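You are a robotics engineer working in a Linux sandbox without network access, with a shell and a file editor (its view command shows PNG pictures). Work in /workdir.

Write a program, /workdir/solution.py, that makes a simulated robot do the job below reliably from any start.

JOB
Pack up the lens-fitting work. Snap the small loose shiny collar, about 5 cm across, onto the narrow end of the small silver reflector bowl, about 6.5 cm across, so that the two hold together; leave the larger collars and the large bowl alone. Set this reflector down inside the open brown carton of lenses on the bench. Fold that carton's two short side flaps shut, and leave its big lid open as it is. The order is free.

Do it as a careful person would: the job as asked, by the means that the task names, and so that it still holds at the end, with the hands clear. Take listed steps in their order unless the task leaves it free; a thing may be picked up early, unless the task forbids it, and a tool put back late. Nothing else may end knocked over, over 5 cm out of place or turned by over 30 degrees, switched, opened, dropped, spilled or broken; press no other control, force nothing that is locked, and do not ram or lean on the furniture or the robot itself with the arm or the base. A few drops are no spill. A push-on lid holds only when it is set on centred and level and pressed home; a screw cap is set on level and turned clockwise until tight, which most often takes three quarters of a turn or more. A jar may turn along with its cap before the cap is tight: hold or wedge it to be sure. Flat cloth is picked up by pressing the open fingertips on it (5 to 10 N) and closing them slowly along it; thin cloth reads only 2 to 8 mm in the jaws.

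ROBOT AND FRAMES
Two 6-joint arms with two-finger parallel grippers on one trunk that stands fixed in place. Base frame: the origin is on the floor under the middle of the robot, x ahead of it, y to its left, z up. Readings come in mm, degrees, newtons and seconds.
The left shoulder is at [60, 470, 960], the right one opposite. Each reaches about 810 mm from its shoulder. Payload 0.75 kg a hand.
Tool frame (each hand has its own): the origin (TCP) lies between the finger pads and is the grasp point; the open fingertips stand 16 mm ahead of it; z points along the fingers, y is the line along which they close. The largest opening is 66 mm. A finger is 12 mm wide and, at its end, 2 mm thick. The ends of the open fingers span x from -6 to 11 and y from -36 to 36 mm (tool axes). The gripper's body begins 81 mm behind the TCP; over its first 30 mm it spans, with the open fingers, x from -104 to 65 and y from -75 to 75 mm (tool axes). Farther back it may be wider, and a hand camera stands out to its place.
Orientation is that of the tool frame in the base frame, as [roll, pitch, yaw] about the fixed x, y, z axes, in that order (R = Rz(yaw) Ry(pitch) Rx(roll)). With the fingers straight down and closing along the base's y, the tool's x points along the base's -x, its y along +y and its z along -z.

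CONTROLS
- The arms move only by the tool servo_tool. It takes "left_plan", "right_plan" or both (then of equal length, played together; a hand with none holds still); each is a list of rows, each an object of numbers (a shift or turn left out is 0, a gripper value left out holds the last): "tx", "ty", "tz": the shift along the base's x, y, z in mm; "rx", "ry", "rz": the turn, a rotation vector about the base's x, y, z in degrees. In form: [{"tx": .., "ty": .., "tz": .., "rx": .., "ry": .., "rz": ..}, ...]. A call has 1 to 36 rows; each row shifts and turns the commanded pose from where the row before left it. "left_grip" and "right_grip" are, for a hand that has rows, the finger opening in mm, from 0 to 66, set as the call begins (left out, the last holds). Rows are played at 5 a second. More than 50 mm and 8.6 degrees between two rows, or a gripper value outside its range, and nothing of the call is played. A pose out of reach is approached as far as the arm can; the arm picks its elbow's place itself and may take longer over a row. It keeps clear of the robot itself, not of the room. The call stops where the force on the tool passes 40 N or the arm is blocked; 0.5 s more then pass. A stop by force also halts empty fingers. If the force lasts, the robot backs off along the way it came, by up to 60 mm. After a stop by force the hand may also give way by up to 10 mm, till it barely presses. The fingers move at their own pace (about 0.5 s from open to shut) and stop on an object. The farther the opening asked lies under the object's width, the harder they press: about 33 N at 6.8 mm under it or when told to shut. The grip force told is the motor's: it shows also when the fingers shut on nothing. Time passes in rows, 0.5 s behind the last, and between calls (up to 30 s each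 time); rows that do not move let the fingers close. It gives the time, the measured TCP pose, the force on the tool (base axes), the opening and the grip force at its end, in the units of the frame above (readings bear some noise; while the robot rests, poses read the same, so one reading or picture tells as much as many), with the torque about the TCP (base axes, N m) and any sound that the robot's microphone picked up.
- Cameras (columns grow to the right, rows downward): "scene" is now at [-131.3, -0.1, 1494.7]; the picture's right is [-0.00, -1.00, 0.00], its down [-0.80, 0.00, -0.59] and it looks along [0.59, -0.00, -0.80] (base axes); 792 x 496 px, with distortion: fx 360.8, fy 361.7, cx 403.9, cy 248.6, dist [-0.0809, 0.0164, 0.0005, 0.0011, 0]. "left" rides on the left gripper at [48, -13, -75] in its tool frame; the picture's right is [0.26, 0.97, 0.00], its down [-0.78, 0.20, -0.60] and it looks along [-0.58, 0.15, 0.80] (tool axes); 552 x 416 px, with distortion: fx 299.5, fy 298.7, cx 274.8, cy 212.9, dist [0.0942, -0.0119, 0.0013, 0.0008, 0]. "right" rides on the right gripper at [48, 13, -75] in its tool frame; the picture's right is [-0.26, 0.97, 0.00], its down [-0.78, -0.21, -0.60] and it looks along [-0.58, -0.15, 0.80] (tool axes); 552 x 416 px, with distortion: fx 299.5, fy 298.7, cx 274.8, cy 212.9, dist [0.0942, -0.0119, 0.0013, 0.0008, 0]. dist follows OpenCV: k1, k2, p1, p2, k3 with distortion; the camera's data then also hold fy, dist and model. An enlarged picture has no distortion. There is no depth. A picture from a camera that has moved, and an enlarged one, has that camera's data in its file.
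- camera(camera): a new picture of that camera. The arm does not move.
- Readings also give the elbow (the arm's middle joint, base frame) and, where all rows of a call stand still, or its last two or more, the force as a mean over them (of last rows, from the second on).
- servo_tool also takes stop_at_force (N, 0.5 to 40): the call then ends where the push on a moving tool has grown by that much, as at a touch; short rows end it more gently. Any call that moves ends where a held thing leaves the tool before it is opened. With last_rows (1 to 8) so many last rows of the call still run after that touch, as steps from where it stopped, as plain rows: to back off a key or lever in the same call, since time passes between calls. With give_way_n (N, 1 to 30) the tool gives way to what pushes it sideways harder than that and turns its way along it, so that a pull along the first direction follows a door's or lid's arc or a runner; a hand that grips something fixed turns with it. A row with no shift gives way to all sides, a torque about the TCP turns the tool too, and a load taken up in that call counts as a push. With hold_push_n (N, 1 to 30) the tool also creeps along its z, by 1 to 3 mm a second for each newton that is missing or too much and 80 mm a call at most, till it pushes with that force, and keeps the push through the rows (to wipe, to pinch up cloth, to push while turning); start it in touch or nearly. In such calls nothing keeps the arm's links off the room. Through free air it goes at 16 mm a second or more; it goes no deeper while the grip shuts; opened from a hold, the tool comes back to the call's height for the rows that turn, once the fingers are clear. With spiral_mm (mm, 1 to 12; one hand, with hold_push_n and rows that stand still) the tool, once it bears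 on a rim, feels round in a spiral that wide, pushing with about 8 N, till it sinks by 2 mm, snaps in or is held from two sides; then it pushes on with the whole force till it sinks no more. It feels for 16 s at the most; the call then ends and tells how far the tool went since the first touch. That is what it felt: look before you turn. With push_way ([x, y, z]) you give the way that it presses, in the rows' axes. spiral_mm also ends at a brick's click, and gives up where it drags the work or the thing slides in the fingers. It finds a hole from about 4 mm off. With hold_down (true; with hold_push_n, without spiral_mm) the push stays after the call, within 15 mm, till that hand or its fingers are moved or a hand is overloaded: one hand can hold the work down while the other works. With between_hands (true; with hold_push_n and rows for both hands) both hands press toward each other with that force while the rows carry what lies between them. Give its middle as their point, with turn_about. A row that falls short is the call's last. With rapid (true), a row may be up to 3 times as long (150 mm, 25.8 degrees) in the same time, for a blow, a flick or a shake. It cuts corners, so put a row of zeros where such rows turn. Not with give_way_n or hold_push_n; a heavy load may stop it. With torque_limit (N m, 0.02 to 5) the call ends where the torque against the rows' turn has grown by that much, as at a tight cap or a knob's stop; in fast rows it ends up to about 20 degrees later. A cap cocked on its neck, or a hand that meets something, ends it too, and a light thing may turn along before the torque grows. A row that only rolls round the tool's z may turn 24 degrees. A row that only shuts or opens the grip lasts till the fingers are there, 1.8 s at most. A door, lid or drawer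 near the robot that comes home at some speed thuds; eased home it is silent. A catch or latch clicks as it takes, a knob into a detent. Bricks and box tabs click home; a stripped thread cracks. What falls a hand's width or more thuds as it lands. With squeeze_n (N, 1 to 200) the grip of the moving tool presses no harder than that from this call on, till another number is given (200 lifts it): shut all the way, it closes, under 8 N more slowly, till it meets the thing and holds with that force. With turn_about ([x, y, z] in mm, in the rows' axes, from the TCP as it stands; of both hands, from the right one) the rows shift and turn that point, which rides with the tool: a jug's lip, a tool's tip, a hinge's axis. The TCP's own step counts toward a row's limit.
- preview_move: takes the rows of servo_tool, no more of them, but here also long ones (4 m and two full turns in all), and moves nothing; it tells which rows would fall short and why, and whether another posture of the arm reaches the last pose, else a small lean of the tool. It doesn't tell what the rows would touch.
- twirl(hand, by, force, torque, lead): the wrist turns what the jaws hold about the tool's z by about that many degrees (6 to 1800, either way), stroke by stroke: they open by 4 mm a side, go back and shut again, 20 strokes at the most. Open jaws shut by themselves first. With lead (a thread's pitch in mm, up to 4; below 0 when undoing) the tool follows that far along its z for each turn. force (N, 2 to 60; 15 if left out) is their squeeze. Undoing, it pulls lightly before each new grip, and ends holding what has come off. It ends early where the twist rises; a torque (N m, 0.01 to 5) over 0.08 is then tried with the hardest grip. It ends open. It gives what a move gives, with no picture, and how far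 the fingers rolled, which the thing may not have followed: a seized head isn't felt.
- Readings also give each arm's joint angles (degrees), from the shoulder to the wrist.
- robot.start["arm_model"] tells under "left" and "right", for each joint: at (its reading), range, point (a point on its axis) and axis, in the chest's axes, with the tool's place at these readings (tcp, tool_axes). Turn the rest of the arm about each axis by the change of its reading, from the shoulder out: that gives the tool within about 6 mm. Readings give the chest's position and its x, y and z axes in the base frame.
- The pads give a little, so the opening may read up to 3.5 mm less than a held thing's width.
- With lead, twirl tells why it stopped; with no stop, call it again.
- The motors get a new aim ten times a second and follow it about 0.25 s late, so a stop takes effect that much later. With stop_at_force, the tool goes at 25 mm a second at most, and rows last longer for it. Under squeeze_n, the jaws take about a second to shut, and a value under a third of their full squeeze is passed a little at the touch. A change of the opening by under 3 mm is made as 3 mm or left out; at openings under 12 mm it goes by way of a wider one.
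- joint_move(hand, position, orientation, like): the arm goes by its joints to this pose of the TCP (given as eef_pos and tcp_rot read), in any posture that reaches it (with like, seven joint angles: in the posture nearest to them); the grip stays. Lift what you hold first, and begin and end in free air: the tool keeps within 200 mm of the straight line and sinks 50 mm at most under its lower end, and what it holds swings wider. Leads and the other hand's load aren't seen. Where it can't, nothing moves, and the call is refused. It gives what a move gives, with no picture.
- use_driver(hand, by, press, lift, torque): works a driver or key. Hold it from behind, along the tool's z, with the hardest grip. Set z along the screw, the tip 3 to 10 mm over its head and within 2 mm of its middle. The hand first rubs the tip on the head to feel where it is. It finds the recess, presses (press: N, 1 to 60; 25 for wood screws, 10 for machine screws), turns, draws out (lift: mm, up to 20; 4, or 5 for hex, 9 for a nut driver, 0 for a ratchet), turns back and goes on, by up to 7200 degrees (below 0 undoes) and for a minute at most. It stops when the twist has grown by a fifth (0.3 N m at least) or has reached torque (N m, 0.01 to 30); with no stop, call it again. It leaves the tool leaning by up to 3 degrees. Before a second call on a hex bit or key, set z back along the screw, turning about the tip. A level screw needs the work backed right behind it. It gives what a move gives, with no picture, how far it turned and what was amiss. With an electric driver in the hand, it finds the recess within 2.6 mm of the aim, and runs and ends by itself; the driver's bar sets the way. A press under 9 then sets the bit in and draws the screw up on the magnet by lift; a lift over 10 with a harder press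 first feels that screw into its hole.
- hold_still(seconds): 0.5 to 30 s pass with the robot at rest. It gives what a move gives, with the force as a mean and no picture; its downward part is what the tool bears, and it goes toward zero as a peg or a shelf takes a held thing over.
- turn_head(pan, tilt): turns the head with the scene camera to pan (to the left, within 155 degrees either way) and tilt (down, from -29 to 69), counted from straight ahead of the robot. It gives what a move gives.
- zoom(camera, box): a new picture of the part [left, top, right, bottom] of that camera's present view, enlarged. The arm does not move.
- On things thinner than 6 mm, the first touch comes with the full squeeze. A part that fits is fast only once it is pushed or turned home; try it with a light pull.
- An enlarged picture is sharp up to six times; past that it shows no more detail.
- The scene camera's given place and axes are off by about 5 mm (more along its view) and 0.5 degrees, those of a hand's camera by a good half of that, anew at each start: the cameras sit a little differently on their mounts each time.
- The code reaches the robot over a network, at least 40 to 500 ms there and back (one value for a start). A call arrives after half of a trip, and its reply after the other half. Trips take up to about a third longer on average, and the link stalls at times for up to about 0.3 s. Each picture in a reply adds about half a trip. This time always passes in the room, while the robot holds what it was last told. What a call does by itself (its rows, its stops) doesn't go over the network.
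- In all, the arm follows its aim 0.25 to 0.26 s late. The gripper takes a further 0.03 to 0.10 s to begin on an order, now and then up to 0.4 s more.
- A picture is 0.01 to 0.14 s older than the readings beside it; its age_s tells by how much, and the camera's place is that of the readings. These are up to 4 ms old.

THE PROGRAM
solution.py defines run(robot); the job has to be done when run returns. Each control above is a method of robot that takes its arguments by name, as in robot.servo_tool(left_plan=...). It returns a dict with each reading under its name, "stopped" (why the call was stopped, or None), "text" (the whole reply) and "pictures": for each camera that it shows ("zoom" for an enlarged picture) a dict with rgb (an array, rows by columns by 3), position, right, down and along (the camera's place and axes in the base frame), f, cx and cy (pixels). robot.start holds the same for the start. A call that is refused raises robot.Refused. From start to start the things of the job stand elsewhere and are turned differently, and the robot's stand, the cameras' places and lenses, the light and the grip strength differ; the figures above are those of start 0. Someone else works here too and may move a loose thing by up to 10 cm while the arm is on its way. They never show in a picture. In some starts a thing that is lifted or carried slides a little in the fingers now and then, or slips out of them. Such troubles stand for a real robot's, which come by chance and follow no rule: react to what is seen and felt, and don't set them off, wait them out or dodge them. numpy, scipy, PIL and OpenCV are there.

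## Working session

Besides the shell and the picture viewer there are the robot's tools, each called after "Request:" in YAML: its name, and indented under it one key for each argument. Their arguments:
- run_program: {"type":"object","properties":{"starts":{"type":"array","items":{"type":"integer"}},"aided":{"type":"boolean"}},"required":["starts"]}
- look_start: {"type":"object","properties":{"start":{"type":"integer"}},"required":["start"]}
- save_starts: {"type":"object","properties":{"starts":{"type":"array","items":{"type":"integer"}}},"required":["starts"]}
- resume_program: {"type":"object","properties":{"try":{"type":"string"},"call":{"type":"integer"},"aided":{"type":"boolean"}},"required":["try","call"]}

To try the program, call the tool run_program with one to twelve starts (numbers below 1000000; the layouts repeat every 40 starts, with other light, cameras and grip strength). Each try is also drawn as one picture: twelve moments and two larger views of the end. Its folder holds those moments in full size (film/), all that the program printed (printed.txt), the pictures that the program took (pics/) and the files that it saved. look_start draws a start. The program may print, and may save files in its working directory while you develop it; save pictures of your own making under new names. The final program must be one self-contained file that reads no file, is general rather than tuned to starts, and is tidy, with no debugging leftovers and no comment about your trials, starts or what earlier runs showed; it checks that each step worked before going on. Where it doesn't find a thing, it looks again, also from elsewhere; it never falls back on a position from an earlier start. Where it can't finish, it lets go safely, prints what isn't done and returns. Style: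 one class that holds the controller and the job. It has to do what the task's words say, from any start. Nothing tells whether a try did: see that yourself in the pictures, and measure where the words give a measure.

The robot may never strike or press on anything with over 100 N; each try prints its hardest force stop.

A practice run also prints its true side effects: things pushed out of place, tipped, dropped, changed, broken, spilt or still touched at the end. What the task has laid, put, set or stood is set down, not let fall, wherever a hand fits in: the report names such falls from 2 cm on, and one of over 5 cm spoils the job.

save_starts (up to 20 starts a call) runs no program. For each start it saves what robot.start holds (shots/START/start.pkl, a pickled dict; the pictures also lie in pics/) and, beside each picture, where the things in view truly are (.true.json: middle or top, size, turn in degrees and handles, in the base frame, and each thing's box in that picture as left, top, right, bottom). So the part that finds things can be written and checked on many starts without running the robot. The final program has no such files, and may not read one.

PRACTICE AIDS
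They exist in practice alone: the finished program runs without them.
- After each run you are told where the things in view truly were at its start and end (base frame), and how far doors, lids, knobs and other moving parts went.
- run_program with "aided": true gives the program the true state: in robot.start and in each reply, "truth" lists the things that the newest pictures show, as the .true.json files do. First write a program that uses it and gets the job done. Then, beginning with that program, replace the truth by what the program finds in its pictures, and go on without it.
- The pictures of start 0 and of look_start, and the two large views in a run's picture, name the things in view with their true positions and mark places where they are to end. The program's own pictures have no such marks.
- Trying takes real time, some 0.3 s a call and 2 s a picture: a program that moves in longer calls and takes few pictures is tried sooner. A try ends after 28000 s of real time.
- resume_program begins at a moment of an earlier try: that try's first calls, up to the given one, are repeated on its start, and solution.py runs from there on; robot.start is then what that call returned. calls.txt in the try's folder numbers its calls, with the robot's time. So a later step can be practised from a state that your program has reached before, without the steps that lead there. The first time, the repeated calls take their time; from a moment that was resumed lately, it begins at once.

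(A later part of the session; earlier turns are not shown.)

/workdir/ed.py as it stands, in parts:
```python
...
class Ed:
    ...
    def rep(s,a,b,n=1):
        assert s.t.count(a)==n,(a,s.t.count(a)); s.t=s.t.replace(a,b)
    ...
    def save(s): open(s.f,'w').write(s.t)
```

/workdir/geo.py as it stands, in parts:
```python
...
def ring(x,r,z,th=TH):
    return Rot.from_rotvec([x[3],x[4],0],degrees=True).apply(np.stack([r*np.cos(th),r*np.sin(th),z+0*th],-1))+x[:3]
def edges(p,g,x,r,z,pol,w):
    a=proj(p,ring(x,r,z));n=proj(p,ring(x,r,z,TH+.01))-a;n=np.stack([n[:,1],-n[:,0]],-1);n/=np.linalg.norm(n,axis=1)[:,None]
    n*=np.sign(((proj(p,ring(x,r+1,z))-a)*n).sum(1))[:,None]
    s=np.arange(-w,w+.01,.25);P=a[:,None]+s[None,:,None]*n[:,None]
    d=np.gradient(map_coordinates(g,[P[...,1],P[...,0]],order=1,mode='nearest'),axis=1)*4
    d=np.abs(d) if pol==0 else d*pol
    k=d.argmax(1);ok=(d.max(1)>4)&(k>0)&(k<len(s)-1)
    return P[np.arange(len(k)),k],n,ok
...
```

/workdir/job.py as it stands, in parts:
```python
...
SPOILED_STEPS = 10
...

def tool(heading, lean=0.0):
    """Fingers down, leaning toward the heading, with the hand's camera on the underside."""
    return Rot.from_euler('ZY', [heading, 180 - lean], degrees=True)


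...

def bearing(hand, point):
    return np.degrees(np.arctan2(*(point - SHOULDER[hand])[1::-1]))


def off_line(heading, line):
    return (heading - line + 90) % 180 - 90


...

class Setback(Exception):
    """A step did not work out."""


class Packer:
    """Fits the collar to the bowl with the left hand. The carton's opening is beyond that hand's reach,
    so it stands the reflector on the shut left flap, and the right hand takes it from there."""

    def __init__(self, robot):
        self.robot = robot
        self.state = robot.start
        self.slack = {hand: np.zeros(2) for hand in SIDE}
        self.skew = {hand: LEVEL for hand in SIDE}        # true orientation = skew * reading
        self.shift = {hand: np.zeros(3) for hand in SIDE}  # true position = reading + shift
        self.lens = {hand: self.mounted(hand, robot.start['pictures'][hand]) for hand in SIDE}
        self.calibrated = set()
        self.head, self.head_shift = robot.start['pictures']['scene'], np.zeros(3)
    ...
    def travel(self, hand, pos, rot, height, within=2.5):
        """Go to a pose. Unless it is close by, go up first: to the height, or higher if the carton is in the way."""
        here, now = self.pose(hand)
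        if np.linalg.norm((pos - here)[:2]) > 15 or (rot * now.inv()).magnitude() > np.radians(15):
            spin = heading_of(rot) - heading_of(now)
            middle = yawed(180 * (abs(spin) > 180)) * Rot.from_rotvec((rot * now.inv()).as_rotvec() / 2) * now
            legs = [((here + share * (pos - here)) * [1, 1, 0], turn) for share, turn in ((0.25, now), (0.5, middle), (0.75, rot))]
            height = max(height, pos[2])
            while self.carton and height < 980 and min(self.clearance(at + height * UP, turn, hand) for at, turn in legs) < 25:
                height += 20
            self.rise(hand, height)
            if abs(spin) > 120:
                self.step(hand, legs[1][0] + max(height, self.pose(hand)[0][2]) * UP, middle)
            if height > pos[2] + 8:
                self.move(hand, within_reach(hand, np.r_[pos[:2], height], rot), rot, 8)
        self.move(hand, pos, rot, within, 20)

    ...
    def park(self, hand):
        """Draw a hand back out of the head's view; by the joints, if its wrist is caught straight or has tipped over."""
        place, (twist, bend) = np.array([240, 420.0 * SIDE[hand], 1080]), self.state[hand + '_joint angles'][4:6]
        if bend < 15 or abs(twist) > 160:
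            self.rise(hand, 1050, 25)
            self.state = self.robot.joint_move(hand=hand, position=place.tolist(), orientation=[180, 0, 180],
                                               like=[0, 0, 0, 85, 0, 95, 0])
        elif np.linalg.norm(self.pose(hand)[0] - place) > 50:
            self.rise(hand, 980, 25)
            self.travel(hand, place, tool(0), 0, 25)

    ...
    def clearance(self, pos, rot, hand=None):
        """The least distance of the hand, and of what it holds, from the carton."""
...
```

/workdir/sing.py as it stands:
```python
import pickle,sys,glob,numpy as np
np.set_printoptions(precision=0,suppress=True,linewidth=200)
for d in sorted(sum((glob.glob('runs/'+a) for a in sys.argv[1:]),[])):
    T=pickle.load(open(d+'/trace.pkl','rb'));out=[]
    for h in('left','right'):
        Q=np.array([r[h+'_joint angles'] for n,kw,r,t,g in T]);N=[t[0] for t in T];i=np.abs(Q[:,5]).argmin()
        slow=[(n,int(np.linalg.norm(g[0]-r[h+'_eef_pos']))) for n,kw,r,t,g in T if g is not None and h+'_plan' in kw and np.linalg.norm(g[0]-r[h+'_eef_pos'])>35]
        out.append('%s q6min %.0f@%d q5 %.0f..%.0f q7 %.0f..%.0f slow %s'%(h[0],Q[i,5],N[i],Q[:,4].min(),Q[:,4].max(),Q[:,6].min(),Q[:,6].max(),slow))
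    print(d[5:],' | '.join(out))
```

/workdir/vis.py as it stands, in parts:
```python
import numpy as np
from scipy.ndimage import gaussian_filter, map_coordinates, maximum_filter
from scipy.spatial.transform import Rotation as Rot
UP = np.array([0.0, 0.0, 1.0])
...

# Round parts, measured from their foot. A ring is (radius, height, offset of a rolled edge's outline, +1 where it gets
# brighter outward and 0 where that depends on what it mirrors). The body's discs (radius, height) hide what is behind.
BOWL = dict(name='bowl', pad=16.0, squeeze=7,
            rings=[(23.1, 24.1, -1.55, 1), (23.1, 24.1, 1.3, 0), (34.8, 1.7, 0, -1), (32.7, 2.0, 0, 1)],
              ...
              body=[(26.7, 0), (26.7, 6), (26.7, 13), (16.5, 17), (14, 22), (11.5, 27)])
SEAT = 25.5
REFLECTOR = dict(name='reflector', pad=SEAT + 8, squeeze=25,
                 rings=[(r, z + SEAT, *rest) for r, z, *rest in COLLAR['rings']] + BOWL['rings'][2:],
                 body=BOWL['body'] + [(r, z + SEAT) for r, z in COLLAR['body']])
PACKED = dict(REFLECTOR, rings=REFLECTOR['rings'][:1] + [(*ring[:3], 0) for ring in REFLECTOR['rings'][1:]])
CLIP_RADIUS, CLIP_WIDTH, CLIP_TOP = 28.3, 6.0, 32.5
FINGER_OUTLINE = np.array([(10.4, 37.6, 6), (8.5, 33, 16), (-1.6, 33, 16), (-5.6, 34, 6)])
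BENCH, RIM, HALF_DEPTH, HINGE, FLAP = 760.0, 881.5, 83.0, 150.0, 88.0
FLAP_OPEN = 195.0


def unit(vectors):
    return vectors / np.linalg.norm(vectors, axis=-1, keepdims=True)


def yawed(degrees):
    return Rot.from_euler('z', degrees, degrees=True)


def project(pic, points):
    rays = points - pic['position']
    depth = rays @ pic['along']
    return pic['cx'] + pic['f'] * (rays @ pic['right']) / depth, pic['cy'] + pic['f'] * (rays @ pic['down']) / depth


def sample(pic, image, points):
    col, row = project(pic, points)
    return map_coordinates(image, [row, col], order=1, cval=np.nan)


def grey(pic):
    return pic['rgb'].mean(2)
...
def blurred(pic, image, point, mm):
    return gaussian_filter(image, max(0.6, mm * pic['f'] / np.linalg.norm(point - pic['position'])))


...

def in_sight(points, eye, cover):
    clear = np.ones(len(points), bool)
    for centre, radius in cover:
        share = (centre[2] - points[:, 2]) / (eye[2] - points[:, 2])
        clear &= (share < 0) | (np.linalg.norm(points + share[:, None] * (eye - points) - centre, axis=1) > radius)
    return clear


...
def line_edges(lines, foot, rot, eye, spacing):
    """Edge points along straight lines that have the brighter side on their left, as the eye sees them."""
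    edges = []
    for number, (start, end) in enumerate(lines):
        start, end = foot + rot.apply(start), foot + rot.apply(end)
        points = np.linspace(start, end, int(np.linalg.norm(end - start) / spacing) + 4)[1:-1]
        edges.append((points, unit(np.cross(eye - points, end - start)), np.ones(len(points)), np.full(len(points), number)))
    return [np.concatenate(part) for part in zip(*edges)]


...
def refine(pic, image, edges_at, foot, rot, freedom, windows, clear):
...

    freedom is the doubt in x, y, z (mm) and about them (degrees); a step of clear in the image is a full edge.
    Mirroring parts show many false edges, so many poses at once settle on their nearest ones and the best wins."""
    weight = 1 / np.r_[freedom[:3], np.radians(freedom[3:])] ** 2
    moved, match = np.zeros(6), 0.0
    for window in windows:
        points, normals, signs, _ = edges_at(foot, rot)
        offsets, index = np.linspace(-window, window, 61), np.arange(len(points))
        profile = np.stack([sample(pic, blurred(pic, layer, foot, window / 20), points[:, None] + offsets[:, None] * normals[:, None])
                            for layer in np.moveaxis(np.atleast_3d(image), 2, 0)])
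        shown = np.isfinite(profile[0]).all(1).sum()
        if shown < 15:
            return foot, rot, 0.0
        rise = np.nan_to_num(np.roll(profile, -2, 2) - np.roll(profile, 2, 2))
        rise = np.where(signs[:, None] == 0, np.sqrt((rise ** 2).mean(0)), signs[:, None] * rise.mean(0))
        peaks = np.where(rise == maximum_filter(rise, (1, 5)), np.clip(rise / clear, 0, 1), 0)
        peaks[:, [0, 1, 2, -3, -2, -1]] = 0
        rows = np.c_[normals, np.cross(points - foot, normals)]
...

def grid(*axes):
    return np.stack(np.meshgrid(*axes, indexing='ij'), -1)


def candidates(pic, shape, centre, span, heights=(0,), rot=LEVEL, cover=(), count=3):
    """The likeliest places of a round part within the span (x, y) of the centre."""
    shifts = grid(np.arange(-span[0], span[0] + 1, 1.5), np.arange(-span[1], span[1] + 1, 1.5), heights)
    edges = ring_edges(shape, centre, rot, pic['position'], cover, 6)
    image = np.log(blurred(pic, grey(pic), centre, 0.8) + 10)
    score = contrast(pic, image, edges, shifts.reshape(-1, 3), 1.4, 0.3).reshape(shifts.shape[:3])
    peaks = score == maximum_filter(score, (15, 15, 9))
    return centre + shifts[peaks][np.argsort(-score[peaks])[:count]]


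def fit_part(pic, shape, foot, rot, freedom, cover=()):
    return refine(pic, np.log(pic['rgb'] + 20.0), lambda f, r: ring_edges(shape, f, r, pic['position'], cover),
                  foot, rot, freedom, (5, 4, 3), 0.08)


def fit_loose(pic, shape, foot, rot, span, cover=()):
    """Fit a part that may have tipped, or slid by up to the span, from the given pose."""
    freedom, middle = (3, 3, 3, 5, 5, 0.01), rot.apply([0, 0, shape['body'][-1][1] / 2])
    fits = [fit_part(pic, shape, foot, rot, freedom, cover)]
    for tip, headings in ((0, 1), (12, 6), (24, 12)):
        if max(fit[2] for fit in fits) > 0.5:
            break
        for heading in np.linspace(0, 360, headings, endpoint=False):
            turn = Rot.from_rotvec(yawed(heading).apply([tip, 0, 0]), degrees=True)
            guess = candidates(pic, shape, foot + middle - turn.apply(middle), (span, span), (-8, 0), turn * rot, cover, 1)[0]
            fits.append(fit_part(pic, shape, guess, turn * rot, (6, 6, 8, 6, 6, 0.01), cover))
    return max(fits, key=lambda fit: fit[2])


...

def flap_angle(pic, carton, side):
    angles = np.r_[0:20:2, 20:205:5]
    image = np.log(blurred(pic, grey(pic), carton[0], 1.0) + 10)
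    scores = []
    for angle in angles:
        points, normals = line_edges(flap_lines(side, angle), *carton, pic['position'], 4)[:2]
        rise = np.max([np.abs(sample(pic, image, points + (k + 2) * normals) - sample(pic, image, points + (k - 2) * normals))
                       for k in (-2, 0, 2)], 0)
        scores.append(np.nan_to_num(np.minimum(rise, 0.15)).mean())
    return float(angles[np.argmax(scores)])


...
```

```bash
cd /workdir && sed -n 420,740p job.py; cat dev.py
```

```text
        self.move(hand, self.grip_point(shape, seen, rot), rot, 2, 6)
        self.width = self.fingers(hand, 0, shape['squeeze'])
        self.note('width', self.width)
        if not 44 < self.width < 65:
            raise Setback('the fingers missed the %s' % shape['name'])
        pos, now = self.pose(hand)
        self.held[hand] = shape, now.inv().apply(seen - pos) * [1, 0, 1], now.inv()
        self.origin = self.places.pop(shape['name']), heading_of(rot)
        self.rise(hand, pos[2] + 20, 8)
        if not self.see_held(hand):
            raise Setback('the %s does not lie right in the fingers' % shape['name'])

    def carry(self, hand, foot, heading, height, within=2.5):
        """Bring what the hand holds upright to a place, its foot passing at the height."""
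        _, offset, lie = self.held[hand]
        rot = Rot.align_vectors([UP], [lie.apply(UP)])[0]
        rot = yawed(heading - heading_of(rot)) * rot
        pos = foot - rot.apply(offset)
        self.travel(hand, pos, rot, height + pos[2] - foot[2], within)

    def set_down(self, hand, foot, heading, height, doubt=0):
        """Stand what the hand holds at a place. Where the height of what bears it is in doubt, that is felt for."""
        name = self.held[hand][0]['name']
        for _ in range(2):
            self.carry(hand, foot + 10 * UP, heading, height)
            self.see_held(hand)
            seen, lie = self.load(hand)
            if np.linalg.norm(seen - foot - 10 * UP) < 5 and lie.apply(UP)[2] > np.cos(np.radians(4)):
                break
        if not self.touch_down(hand, seen[2] - foot[2] + doubt - 1.5) and doubt:
            raise Setback('nothing bore the %s where it was to stand' % name)
        self.places[name], (pos, rot) = self.load(hand)[0], self.pose(hand)
        self.note('stood', self.places[name])
        self.release(hand)
        self.move(hand, pos - rot.apply([0, 0, 20]) + 20 * UP, rot, 10, 8)

    def let_go(self):
        """Put back what a hand holds and open both."""
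        for hand in SIDE:
            if hand in self.held:
                foot, heading = self.origin
                self.set_down(hand, foot, heading, foot[2] + 45, 0 if foot[2] < BENCH + 5 else 15)
            if self.state[hand + '_opening'] < OPEN - 1:
                self.release(hand)

    def handiness(self, foot):
        """Positive where the left hand can work upright."""
        span = np.linalg.norm((foot - SHOULDER['left'])[:2])
        return min(540 - span, span - 320, self.carton[1].inv().apply(foot - self.carton[0])[1] - HINGE - 125)

    def free_spot(self, near):
        """A bare piece of bench close to a point, where the left hand can work upright."""
        pic = self.bench_view
        edges = np.hypot(*np.gradient(np.log(blurred(pic, grey(pic), near, 1.5) + 10))) > 0.04
        area = grid(np.arange(-60, 61, 3), np.arange(-60, 61, 3), [0]).reshape(-1, 3)
        area = area[np.linalg.norm(area, axis=1) < 60]

        def cost(spot):
            clutter = np.nan_to_num(sample(pic, edges.astype(float), spot + area), nan=1).mean()
            return 1e4 * clutter + 5 * max(60 - self.handiness(spot), 0) + np.linalg.norm(spot - near)

        spots = self.at(0, 0, BENCH) + grid(np.arange(0, 161, 10), np.arange(280, 561, 10), [0]).reshape(-1, 3)
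        spots = [spot for spot in spots if self.handiness(spot) > 12]
        if not spots:
            raise Setback('there is no room to work within reach')
        return min(spots, key=cost)

    # ---- the job

    def register_head(self):
        """Let head and left hand look at the collar, to bring the head's view into the arms' frame."""
        foot = self.places['collar']
        rot = tool(*(self.plan_grip('left', COLLAR, foot) or (bearing('left', foot), 40)))
        self.travel('left', self.hover_point(COLLAR, foot, rot, 50), rot, 960, 5)
        felt = self.look('left', COLLAR, foot)
        self.park('left')
        seen = self.spot('scene', COLLAR, foot, (3, 3))
        if seen is None:
            raise Setback('the collar has been moved')
        self.head_shift += felt - seen
        self.registered = True

    def fold(self, hand):
        """Lift a flap from below with the shut fingers laid flat, follow its arc and press it lightly home."""
        side = SIDE[hand]
        heading = self.carton[1].as_euler('xyz', degrees=True)[2] + (-12 if side > 0 else 90)

        def stance(angle):
            rot = tool(heading, np.interp(angle, [0, 180, 205, 230], [40, 78, 78, 64]))
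            radius = np.interp(angle, [195, 230], [62, 92])
            tip = self.at(-38, side * (HINGE - radius * np.cos(np.radians(angle))), RIM + radius * np.sin(np.radians(angle)))
            return tip - rot.apply(FINGERTIP), rot

        self.fingers(hand, 0, 5)
        start = min(self.flaps[side] + 35, 230)
        behind, rot = stance(start)
        self.travel(hand, behind - yawed(heading).apply([65 * (start > 150), 0, 0]), rot, 1000 if start < 170 else 970, 5)
        self.move(hand, behind, rot, 5, 15)
        for angle in np.linspace(start, 22, int(start / 20) + 1)[1:]:
            self.step(hand, *stance(angle), 10)
        self.touch_down(hand, 35)
        self.park(hand)
        self.find_carton()
        if self.flaps[side] > FLAP_SHUT:
            raise Setback('the %s flap is not shut' % hand)

    def bring_near(self, shape):
        """Move a part to where the left hand can work on it upright, with its clips in line with the arm.
        The bowl's sloping wall gives a poor hold, so it is taken by its clips where the hand can get at them."""
        name = shape['name']
        spot = self.free_spot(self.places[name])
        grip = self.approach_bowl(BOWL_BY_CLIPS, range(0, 31, 5), 90, 5) if shape is BOWL else None
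        if grip:
            shape = BOWL_BY_CLIPS
        else:
            line = self.clips if shape is REFLECTOR else None
            grip = (self.plan_grip('left', shape, self.places[name], LEANS, line)
                    or self.plan_grip('left', shape, self.places[name], (45, 50, 55), line, stretch=25))
        if grip is None:
            raise Setback('the %s is out of reach' % name)
        path = np.linspace(self.places[name], spot, 20)
        self.pick('left', shape, path[0], tool(*grip))
        line = grip[0] + bearing('left', spot) - self.clips
        heading = (self.plan_grip('left', shape, spot, [grip[1]], line) or grip)[0]
        self.note('bring', shape['pad'], grip, heading, spot)
        free = all(np.linalg.norm(path - place, axis=1).min() > 85 for place in self.places.values())
        self.set_down('left', spot, heading, BENCH + (20 if free else 45))
        self.clips += heading - grip[0]

    def line_up(self, bowl):
        """Lower the held collar beside the bowl's clips and slide it in between them, steering by the picture."""
        across = yawed(self.clips).apply([0, 1, 0])
        for aside, height, within in ((16, 36, 2), (16, 30, 1.5), (7, 29.5, 2.5), (0, 29, 0.7)):
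            for _ in range(8):
                bowl, foot = self.see_pair(bowl)
                error = bowl + aside * across + height * UP - foot
                self.note('   err', aside, height, yawed(-self.clips).apply(error))
                if max(np.linalg.norm(error[:2]), abs(error[2]) / 2) < within:
                    break
                pos, rot = self.pose('left')
                self.step('left', pos + error, rot, 4)
            else:
                raise Setback('the collar could not be centred over the bowl')
        return bowl

    def see_pair(self, bowl):
        """The places of the bowl and of the collar held over it, from one picture."""
        pic = self.picture('left', bowl + 30 * UP, 48)
        if not self.see_held('left', pic):
            raise Setback('the collar does not lie right in the fingers')
        freedom, cover = (4, 4, 0.02, 0.01, 0.01, 0.01), self.cover('left')
        fits = [fit_part(pic, BOWL, bowl, LEVEL, freedom, cover)]
        if fits[0][2] < 0.6:
            fits += [fit_part(pic, BOWL, guess, LEVEL, freedom, cover)
                     for guess in candidates(pic, BOWL, bowl, (18, 18), cover=cover)]
        bowl, _, match = max(fits, key=lambda fit: fit[2])
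        self.note('steer', 'left', BOWL, pic, bowl, LEVEL, match)
        if match < 0.5:
            raise Setback('the bowl has been moved')
        return bowl, self.load('left')[0]

    def press_home(self):
        """Push the collar straight down till it is heard to snap, or as hard as the arm will, and ease off."""
        start, rot = self.pose('left')
        self.step('left', start - 2 * UP, rot, 2)
        lag = np.zeros(3)
        while 'snap' not in str(self.state.get('heard')) and lag[2] > -50:
            lag += self.sink('left', start)
            self.note('   press', self.pose('left')[0] - start, self.state['left_contact_force'])
            if self.state['stopped']:
                return
        self.ease_off('left', lag)

    def bowl_follows(self):
        """Lift the collar a little and see whether the bowl hangs on it."""
        self.rise('left', self.pose('left')[0][2] + 18, 5)
        pic = self.picture('left', self.load('left')[0], 58)
        self.see_held('left', pic)
        foot, lie = self.load('left')
        match = fit_part(pic, BOWL, foot - lie.apply(SEAT * UP), lie, (2, 2, 1, 1, 1, 0.01), self.cover('left'))[2]
        self.note('pull', match)
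        return match > 0.5

    def assemble(self):
        for shape in (BOWL, COLLAR):
            if not self.survey(shape):
                raise Setback('the %s was not found' % shape['name'])
        bowl, collar = self.places['bowl'], self.places['collar']
        if self.plan_grip('left', COLLAR, collar, [0]) is None:
            return self.bring_near(COLLAR)
        grip = self.approach_bowl(BOWL, [0], 0, 15) if self.handiness(bowl) > 0 else None
        if grip is None:
            return self.bring_near(BOWL)
        bowl, heading = self.places['bowl'], grip[0]
        reach = self.plan_grip('left', COLLAR, collar, [0], heading) or (bearing('left', collar), 0)
        self.note('assemble', heading, reach)
        at_bowl = self.skew['left'], self.shift['left']
        self.pick('left', COLLAR, collar, tool(*reach))
        self.skew['left'], self.shift['left'] = at_bowl
        self.carry('left', bowl + yawed(self.clips).apply([0, 16, 48]), heading, BENCH + 48)
        for _ in range(3):
            bowl = self.line_up(bowl)
            self.press_home()
            if self.bowl_follows():
                _, foot, lie = self.held['left']
                self.held['left'] = REFLECTOR, foot - lie.apply(SEAT * UP), lie
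                self.snapped, self.places, self.origin = True, {}, (bowl, heading)
                return self.set_down('left', bowl, heading, 0)
        raise Setback('the collar did not snap on')

    def hand_over(self, foot):
        """Stand the reflector on the shut left flap, turned so that both hands' fingers miss its clips."""
        if self.flaps[1] > FLAP_SHUT:
            return self.fold('left')
        shelf = self.at(-15, HINGE - FLAP + 32, RIM + 1)
        left, right = self.plan_grip('left', REFLECTOR, shelf), self.plan_grip('right', REFLECTOR, shelf)
        if not (left and right):
            raise Setback('the flap is out of reach')
        offset = off_line(left[0], right[0]) / 2
        grip = self.plan_grip('left', REFLECTOR, foot, [left[1]], self.clips + offset, 15)
        self.note('plan', left, right, offset, grip)
        if grip is None:
            return self.bring_near(REFLECTOR)
        self.pick('left', REFLECTOR, foot, tool(*grip))
        self.set_down('left', shelf, left[0], RIM + 25, 15)
        self.clips = left[0] - off_line(grip[0], self.clips)

    def stow(self, foot):
        """Take the reflector off the flap with the right hand and stand it on the lenses."""
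        grip = self.plan_grip('right', REFLECTOR, foot, line=self.clips, spread=50) or self.plan_grip('right', REFLECTOR, foot)
        if grip is None:
            raise Setback('the reflector is out of the right hand\'s reach')
        rot, lean = tool(*grip), grip[1]
        self.travel('right', self.hover_point(REFLECTOR, foot, rot, 50), rot, 1000, 4)
        self.shift['right'] = self.shift['right'] + foot - self.look('right', REFLECTOR, foot)
        self.pick('right', REFLECTOR, foot, rot)
        options = [(self.at(u, v, BENCH + 28), heading) for u in range(-20, 31, 5) for v in range(-60, -9, 10)
                   for heading in range(-40, 141, 10)]

        def merit(option):
            rot = tool(option[1], lean)
            pos = self.grip_point(REFLECTOR, option[0], rot)
            return min(self.clearance(pos, rot, 'right'), comfort('right', pos, rot))

        spot, heading = max(options, key=merit)
        self.note('stow', self.carton[1].inv().apply(spot - self.carton[0]), heading, lean, merit((spot, heading)))
        self.over_carton = True
        self.set_down('right', spot + 18 * UP, heading, RIM + 25, 50)

    def pack(self):
        """Find the reflector and bring it one stage nearer to its place in the carton."""
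        shelf, inside = self.at(0, HINGE - FLAP / 2, RIM + 1), self.at(15, -20, BENCH + 33)
        if self.spot('scene', REFLECTOR, shelf, (60, 50), 4) is not None:
            self.stow(self.places['reflector'])
        elif self.over_carton and self.spot('scene', PACKED, inside, (50, 80), 4) is not None:
            self.stowed = True
        elif self.survey(REFLECTOR):
            self.hand_over(self.places['reflector'])
        elif self.over_carton:
            print('The reflector was left in the carton, but it cannot be made out there.')
            self.stowed = True
        else:
            raise Setback('the reflector was not found')

    def advance(self):
        """Look at how things stand and take the next step. True when nothing is left to do."""
        self.let_go()
        self.park('left')
        self.park('right')
        self.find_carton()
        if not (self.registered or self.snapped) and self.spot('scene', COLLAR, self.at(60, 360, BENCH), (220, 220)) is not None:
            self.register_head()
        elif self.snapped and not self.stowed:
            self.pack()
        elif self.flaps[1] > FLAP_SHUT:
            self.fold('left')
        elif not self.snapped:
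            self.assemble()
        elif self.flaps[-1] > FLAP_SHUT:
            self.fold('right')
        else:
            return True
        return False

    def give_up(self):
        """Leave nothing in the hands, draw them back and say what is left to do."""
        for hand in SIDE:
            try:
                if hand in self.held:
                    self.touch_down(hand, 200)
                self.release(hand)
                self.park(hand)
            except (Setback, self.robot.Refused) as setback:
                print('Setback:', setback)
        steps = {'snap the collar onto the bowl': self.snapped, 'set the reflector in the carton': self.stowed,
                 'shut the left flap': self.flaps[1] <= FLAP_SHUT, 'shut the right flap': self.flaps[-1] <= FLAP_SHUT}
        print('Not done:', '; '.join(step for step, done in steps.items() if not done))

    def note(self, *args):
        pass

    def run(self):
        setbacks = 0
        for _ in range(40):
            try:
                if self.advance():
                    return
            except (Setback, self.robot.Refused) as setback:
                print('Setback:', setback)
                setbacks += 1
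                if setbacks == SPOILED_STEPS:
                    break
        self.give_up()

import pickle, builtins
LOG = open('log.txt', 'w', buffering=1) if __name__ != 'solution' else None
def print(*a, **k):
    builtins.print(*a, **k, file=LOG)
    if str(a[0]).startswith(('Setback', 'head', 'Not')) or 'STOP' in str(a[0]): builtins.print(*a, **k)
class Spy:
    """dev only: remembers truth, saves pictures"""
    def __init__(s, robot):
        s._r = robot; s.start = robot.start; s.Refused = robot.Refused; s.truth = {}; s.n = 0; s.last = {}; s.note(robot.start); s.trace = [(0, {}, s.last, '', None)]; s.goal = None
    def note(s, r):
        for t in r.get('truth', []):
            if 'top' in t or t['name'] in ('lens', 'tissue paper'): continue
            s.truth[t['name']] = t
        if 'left_eef_pos' in r: s.last = {k: v for k, v in r.items() if k not in ('pictures', 'text', 'truth')}
    def __getattr__(s, name):
        def call(**kw):
            r = getattr(s._r, name)(**kw); s.note(r); s.n += 1
            if name == 'servo_tool': s.trace.append((s.n, kw, s.last, r['text'] if r.get('stopped') else '', s.goal)); s.goal = None
            if r.get('stopped'): print('  #%d STOP' % s.n, r['stopped'][:90])
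            if r.get('heard'): print('  #%d heard' % s.n, r['heard'])
            return r
        return call
    def save(s, p, name):
        p = dict(p); p['read'] = s.last; p['truth'] = dict(s.truth); pickle.dump(p, open(name + '.pkl', 'wb'))
    def tr(s, *names):
        return ' '.join('%s %s' % (n.split()[-1] if 'flap' not in n else n[0], [s.truth.get(n, {}).get(k) for k in (('now',) if 'flap' in n else ('centre', 'yaw', 'tilt'))]) for n in names)
def proj(p, X):
    d = np.array(X, float) - p['position']; z = d @ p['along']
    return np.stack([p['cx'] + p['f'] * (d @ p['right']) / z, p['cy'] + p['f'] * (d @ p['down']) / z], -1)
def zoom_at(robot, c, p, X, rad, name):
    u, v = proj(p, X); H, W = p['rgb'].shape[:2]
    h = min(rad * p['f'] / ((np.array(X) - p['position']) @ p['along']), H / 2); w = h * W / H
    u = np.clip(u, w, W - w); v = np.clip(v, h, H - h)
    robot.save(robot.zoom(camera=c, box=[int(t) for t in (max(u - w, 0), max(v - h, 0), min(u + w, W), min(v + h, H))])['pictures']['zoom'], name)
np.set_printoptions(precision=1, suppress=True, linewidth=160)
SPOILED_STEPS = 5
class Traced(Packer):
    k = 0
    def note(s, tag, *a):
        if tag in ('look', 'held', 'steer', 'spot'):
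            hand, shape, pic, foot, lie, match = a
            if tag != 'steer': s.k += 1
            ex = {} if hand == 'scene' else dict(pose=(s.pose(hand)[0], s.pose(hand)[1].as_rotvec()), opening=s.state[hand + '_opening'], cover=s.cover(hand), held=s.held.get(hand) and (s.held[hand][1], s.held[hand][2].as_rotvec()))
            if tag != 'spot' or match > .3:
                s.robot.save(dict(pic, fit=(foot, lie.as_rotvec(), match), shape=shape['name'], **ex), '%02d_%s_%s' % (s.k, tag, shape['name']))
                print('#%d' % s.robot.n, s.k, tag, shape['name'], foot, lie.as_rotvec(degrees=True)[:2], '%.2f' % match, '|', s.robot.tr('reflector ' + ('collar' if shape is COLLAR else 'bowl')))
        elif tag == 'td': print('%.1f' % a[0], end=' ')
        elif tag == 'carton': print('#%d' % s.robot.n, 'carton', a[0], a[1].as_rotvec(degrees=True)[2].round(1), a[2], '%.2f' % a[3], '|', s.robot.tr('left dust flap', 'right dust flap'))
        else: print('#%d' % s.robot.n, tag, *[round(float(x), 2) if isinstance(x, float) else np.array(x) if isinstance(x, tuple) else x for x in a])
    def step(s, hand, pos, rot, pace=30.0):
        s.robot.goal = (pos - s.shift[hand], (s.skew[hand].inv() * rot).as_rotvec())
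        return super().step(hand, pos, rot, pace)
    def picture(s, name, centre, radius):
        pic = super().picture(name, centre, radius)
        if name == 'scene' and radius > 60: s.robot.save(pic, 'h%03d_r%d' % (s.robot.n, radius))
        return pic
def run(robot):
    robot = Spy(robot); P = Traced(robot)
    try: P.run()
    finally: pickle.dump(robot.trace, open('trace.pkl', 'wb'))
    print('head', P.head_shift, 'flaps', P.flaps, 'skew', [P.skew[h].as_rotvec(degrees=True) for h in SIDE], P.shift)
```

```bash
cd /workdir && cat sm.py; ls runs | tail -20
```

```text
# short summary of runs: sm.py 024*
import sys,glob,re
for d in sorted(sum((glob.glob('runs/'+a) for a in sys.argv[1:]),[])):
    print('==',d[5:]);L=open(d+'/log.txt').read().split('\n');out=[];errs=0;press=[]
    for l in L:
        if '   err' in l: errs+=1;last=l[l.index('['):]
        elif '   press' in l: press.append(l[l.index('['):])
        elif ' pull ' in l: out.append('steers %d last %s; press n=%d %s pull %s'%(errs,last,len(press),press[-1] if press else '',l.split()[-1]));errs=0;press=[]
        elif re.search('Setback|Not done|STOP',l): out.append(l.strip()[:70])
        elif re.search(r' (bring|plan|stow|assemble|width) ',l): out.append(re.sub(r'\s+',' ',l)[:80])
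        elif 'stood' in l: out.append(re.sub(r'\s+',' ',l)[-110:])
    lows=[m.group(1)+':'+m.group(2) for l in L for m in [re.search(r'(\d+ (?:look|held|steer|spot) \w+) .*\] (0\.\d\d) \|',l)] if m and float(m.group(2))<.55]
    print('\n'.join(out));print('low:',lows[:12]);print('carton:',[re.search(r'\{.*\} \d\.\d\d',l).group() for l in L if ' carton ' in l and '{' in l][-4:])
026_start8
026_start9
027_start50
027_start51
027_start53
027_start54
027_start55
027_start57
027_start58
027_start59
027_start60
027_start61
027_start62
027_start63
028_start34
028_start46
029_start46
030_start45
030_start46
030_start74
```

```bash
cd /workdir && python3 sm.py '030*' | cut -c1-200; python3 sing.py '030*' | tail -20
```

```text
== 030_start45
#94 width 62.4
#96 bring 16.0 [-26.9 45. ] -64.31 [519.4 335.6 760. ]
2.2 3.2 2.1 #105 stood [518.5 337.2 761.4]
low: ['9 held bowl:0.42', '10 held bowl:0.42']
carton: ['{1: 195.0, -1: 195.0} 0.91', '{1: 190.0, -1: 195.0} 0.86', '{1: 0.0, -1: 195.0} 0.94', '{1: 0.0, -1: 195.0} 0.93']
== 030_start46
#93 width 61.2
#96 bring 16.0 [-43.8 50. ] -42.83 [518.9 348.4 760. ]
1.8 2.9 1.4 0.2 0.8 0.3 0.0 -0.2 #109 stood [520.5 347.5 761.1]
low: ['5 spot bowl:0.52', '9 held bowl:0.50', '10 held bowl:0.49']
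carton: ['{1: 195.0, -1: 195.0} 0.88', '{1: 195.0, -1: 195.0} 0.77', '{1: 0.0, -1: 195.0} 0.91', '{1: 0.0, -1: 195.0} 0.91']
== 030_start74
#101 width 59.5
#103 bring 16.0 [-26.3 50. ] -39.34 [521. 343.5 760. ]
0.6 1.1 0.0 0.7 -0.1 -0.4 #115 stood [525.7 342.8 766.9]
low: ['9 look bowl:0.54']
carton: ['{1: 195.0, -1: 195.0} 0.85', '{1: 195.0, -1: 195.0} 0.88', '{1: 0.0, -1: 195.0} 0.93', '{1: 0.0, -1: 195.0} 0.93']
030_start45 l q6min 11@63 q5 -147..80 q7 -132..171 slow [] | r q6min 98@3 q5 -0..1 q7 16..60 slow []
030_start46 l q6min 19@65 q5 -147..116 q7 -148..166 slow [] | r q6min 96@0 q5 0..0 q7 16..60 slow []
030_start74 l q6min 17@89 q5 -148..118 q7 -146..171 slow [] | r q6min 95@0 q5 0..0 q7 16..60 slow []
```

```bash
cd /workdir && cp vis.py vis_v2.py && cp job.py job_v2.py && awk 'length>120 {print FILENAME":"FNR": "length}' vis.py job.py; python3 -c "import pyflakes" ; python3 -c "import pycodestyle"; cat ed.py; python3 --version
```

```text
vis.py:96: 125
vis.py:143: 134
vis.py:198: 126
vis.py:240: 126
job.py:148: 131
job.py:150: 127
job.py:197: 121
job.py:269: 127
job.py:271: 129
job.py:283: 121
job.py:361: 122
job.py:510: 125
job.py:516: 122
job.py:649: 127
job.py:690: 129
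# tiny editing helpers for job.py / vis.py
class Ed:
    def __init__(s,f): s.f=f; s.t=open(f).read()
    def rep(s,a,b,n=1):
        assert s.t.count(a)==n,(a,s.t.count(a)); s.t=s.t.replace(a,b)
    def between(s,a,b,new):
        i=s.t.index(a);j=s.t.index(b,i) if b else len(s.t); s.t=s.t[:i]+new+s.t[j:]
    def save(s): open(s.f,'w').write(s.t)
Python 3.13.15Traceback (most recent call last):
  File "<string>", line 1, in <module>
    import pyflakes
ModuleNotFoundError: No module named 'pyflakes'
Traceback (most recent call last):
  File "<string>", line 1, in <module>
    import pycodestyle
ModuleNotFoundError: No module named 'pycodestyle'
```

```bash
cd /workdir && cat > e1.py <<'EOF'
from ed import Ed
v=Ed('vis.py')
v.rep('''import numpy as np
from scipy.ndimage''','''"""Snap the small collar onto the small reflector bowl, set it in the lens carton and fold the carton's side flaps.

Things are found by fitting edge models of them to enlarged, undistorted pictures. Lengths are in mm and angles in
degrees. A part's foot is the middle of its underside; a side is +1 for the left and -1 for the right.
"""
import numpy as np
from scipy.ndimage''')
v.rep('''# Round parts, measured from their foot. A ring is (radius, height, offset of a rolled edge's outline, +1 where it gets
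# brighter outward and 0 where that depends on what it mirrors). The body's discs (radius, height) hide what is behind.
''','''# Round parts, measured from their foot. The fingers take them at the height of the pad, with the squeeze in N.
# A ring is (radius, height, offset of a rolled edge's outline, sign): the sign is +1 where it gets brighter outward,
# -1 where darker and 0 where that depends on what it mirrors. The body's discs (radius, height) hide what is behind.
''')
v.rep('''SEAT = 25.5
''','''SEAT = 25.5  # of the collar's foot on the bowl
''')
v.rep('''PACKED = dict(REFLECTOR, rings=REFLECTOR['rings'][:1] + [(*ring[:3], 0) for ring in REFLECTOR['rings'][1:]])
CLIP_RADIUS, CLIP_WIDTH, CLIP_TOP = 28.3, 6.0, 32.5
FINGER_OUTLINE = np.array([(10.4, 37.6, 6), (8.5, 33, 16), (-1.6, 33, 16), (-5.6, 34, 6)])
BENCH, RIM, HALF_DEPTH, HINGE, FLAP = 760.0, 881.5, 83.0, 150.0, 88.0
FLAP_OPEN = 195.0
''','''PACKED = dict(REFLECTOR, rings=REFLECTOR['rings'][:1] + [(*ring[:3], 0) for ring in REFLECTOR['rings'][1:]])
CLIP_RADIUS, CLIP_WIDTH, CLIP_TOP = 28.3, 6.0, 32.5

BENCH, RIM = 760.0, 881.5                    # heights of the bench's top and of the carton's rim
HALF_DEPTH, HINGE, FLAP = 83.0, 150.0, 88.0  # carton: from its middle to the long walls and to a flap; a flap's length
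FLAP_OPEN, FLAP_SHUT = 195.0, 8.0

SIDE = {'left': 1, 'right': -1}
SHOULDER = {hand: np.array([60.0, 470.0 * side, 960.0]) for hand, side in SIDE.items()}
UPPER_ARM, FOREARM, WRIST_TO_TCP = 306.0, 300.0, 200.0
JOINT_PLAY = np.radians([2.2, 0.8])  # what friction swallows when shoulder or elbow reverse
OPEN = 66.0
LEANS = range(0, 46, 5)
MOST_STEPS, MOST_SETBACKS = 40, SPOILED_STEPS

# The gripper, in its tool frame.
FINGERTIP, PAD = np.array([3.0, 0.0, 16.0]), np.array([3.0, 0.0, 9.0])
FINGER_OUTLINE = np.array([(10.4, 37.6, 6), (8.5, 33, 16), (-1.6, 33, 16), (-5.6, 34, 6)])
HAND_SHAPE = np.array(
    [(x * half, y * (OPEN / 2 + thick), z)
     for z, half, thick in np.linspace((16, 7, 3), (-44, 27, 27), 7) for x in (-1, 0, 1) for y in (-1, 1)]
    + [(x, y, z) for x in (-34, 0, 34) for y in (-75, -50, 0, 50, 75) for z in (-81, -111)]
    + [(x, y, z) for x, z in ((54, -62), (65, -73), (-92, -97), (-104, -125)) for y in (-23, 23)])


# ---- geometry
'''.replace('40, SPOILED_STEPS','40, 10'))
v.rep('''def project(pic, points):''','''def grid(*axes):
    return np.stack(np.meshgrid(*axes, indexing='ij'), -1)


@@ARM@@# ---- pictures


def project(pic, points):''')
v.rep('''def grid(*axes):
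    return np.stack(np.meshgrid(*axes, indexing='ij'), -1)


def candidates''','''def candidates''')
j=Ed('job.py')
arm=j.t[j.t.index('def tool('):j.t.index('class Setback')]
v.rep('@@ARM@@',arm)
j.t='\n\n'+j.t[j.t.index('class Packer'):]
v.rep('''def bearing(hand, point):
''','''def bearing(hand, point):
    """The heading from a hand's shoulder to a point."""
''')
v.rep('''def off_line(heading, line):
''','''def off_line(heading, line):
    """The angle between a heading and a line that runs both ways."""
''')
v.rep('''def in_sight(points, eye, cover):
''','''def in_sight(points, eye, cover):
    """Which points none of the level discs (centre, radius) of the cover hides from the eye."""
''')
v.rep('''        edges.append((points, unit(np.cross(eye - points, end - start)), np.ones(len(points)), np.full(len(points), number)))
''','''        normals = unit(np.cross(eye - points, end - start))
        edges.append((points, normals, np.ones(len(points)), np.full(len(points), number)))
''')
v.rep('''        profile = np.stack([sample(pic, blurred(pic, layer, foot, window / 20), points[:, None] + offsets[:, None] * normals[:, None])
''','''        probes = points[:, None] + offsets[:, None] * normals[:, None]
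        profile = np.stack([sample(pic, blurred(pic, layer, foot, window / 20), probes)
''')
v.rep('''            guess = candidates(pic, shape, foot + middle - turn.apply(middle), (span, span), (-8, 0), turn * rot, cover, 1)[0]
''','''            tipped = foot + middle - turn.apply(middle)
            guess = candidates(pic, shape, tipped, (span, span), (-8, 0), turn * rot, cover, 1)[0]
''')
v.rep('''def flap_angle(pic, carton, side):
''','''def flap_angle(pic, carton, side):
    """How far a side flap stands open."""
''')
v.rep('''        rise = np.max([np.abs(sample(pic, image, points + (k + 2) * normals) - sample(pic, image, points + (k - 2) * normals))
                       for k in (-2, 0, 2)], 0)
''','''        strips = np.array([sample(pic, image, points + offset * normals) for offset in (-4, -2, 0, 2, 4)])
        rise = np.abs(strips[2:] - strips[:-2]).max(0)
''')
v.rep('''def fit_part(pic, shape, foot, rot, freedom, cover=()):
''','''def fit_part(pic, shape, foot, rot, freedom, cover=()):
    """The foot and the turn of a round part near the given ones, and how well it matches."""
''')
v.rep('''# ---- geometry


def unit''','''# ---- geometry

def unit''')
v.rep('''# ---- pictures


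def project''','''# ---- pictures

def project''')
v.save()

j.t=j.t.replace('raise Setback(','raise RuntimeError(').replace('except (Setback, ','except (RuntimeError, ')
j.rep('''    so it stands the reflector on the shut left flap, and the right hand takes it from there."""
''','''    so it stands the reflector on the shut left flap, and the right hand takes it from there.
    A step that does not work out raises RuntimeError; the job then goes on from a fresh look at the bench."""
''')
j.rep('''            legs = [((here + share * (pos - here)) * [1, 1, 0], turn) for share, turn in ((0.25, now), (0.5, middle), (0.75, rot))]
            height = max(height, pos[2])
            while self.carton and height < 980 and min(self.clearance(at + height * UP, turn, hand) for at, turn in legs) < 25:
                height += 20
''','''            legs = list(zip(np.linspace(here, pos, 5)[1:-1] * [1, 1, 0], (now, middle, rot)))
            height = max(height, pos[2])
            while self.carton and height < 980 and any(
                    self.clearance(at + height * UP, turn, hand) < 25 for at, turn in legs):
                height += 20
''')
j.rep('''            self.state = self.robot.joint_move(hand=hand, position=place.tolist(), orientation=[180, 0, 180],
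                                               like=[0, 0, 0, 85, 0, 95, 0])''','''            self.state = self.robot.joint_move(hand=hand, position=place.tolist(), orientation=[180, 0, 180],
                                               like=[0, 0, 0, 85, 0, 95, 0])''')
j.save()
EOF
python3 e1.py && awk 'length>120 {print FILENAME":"FNR": "$0}' vis.py job.py
```

```text
job.py:133:         """Draw a hand back out of the head's view; by the joints, if its wrist is caught straight or has tipped over."""
job.py:205:         half = size * np.clip(radius * camera['f'] / abs((centre - camera['position']) @ camera['along']) / size[1], 0.04, 0.5)
job.py:207:         zoom = self.robot.zoom(camera=name, box=[int(edge) for edge in (*(middle - half), *(middle + half))])['pictures']['zoom']
job.py:219:                 rough = fit_carton(self.picture('scene', self.head['position'] + self.head['along'], 10), self.flaps)[:2]
job.py:297:         seen, lie, match = max((fit_part(pic, shape, guess, LEVEL, (10, 10, 15, 5, 5, 0.01), cover) for guess in guesses),
job.py:446:             tip = self.at(-38, side * (HINGE - radius * np.cos(np.radians(angle))), RIM + radius * np.sin(np.radians(angle)))
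job.py:452:         self.travel(hand, behind - yawed(heading).apply([65 * (start > 150), 0, 0]), rot, 1000 if start < 170 else 970, 5)
job.py:585:         grip = self.plan_grip('right', REFLECTOR, foot, line=self.clips, spread=50) or self.plan_grip('right', REFLECTOR, foot)
job.py:626:         if not (self.registered or self.snapped) and self.spot('scene', COLLAR, self.at(60, 360, BENCH), (220, 220)) is not None:
```

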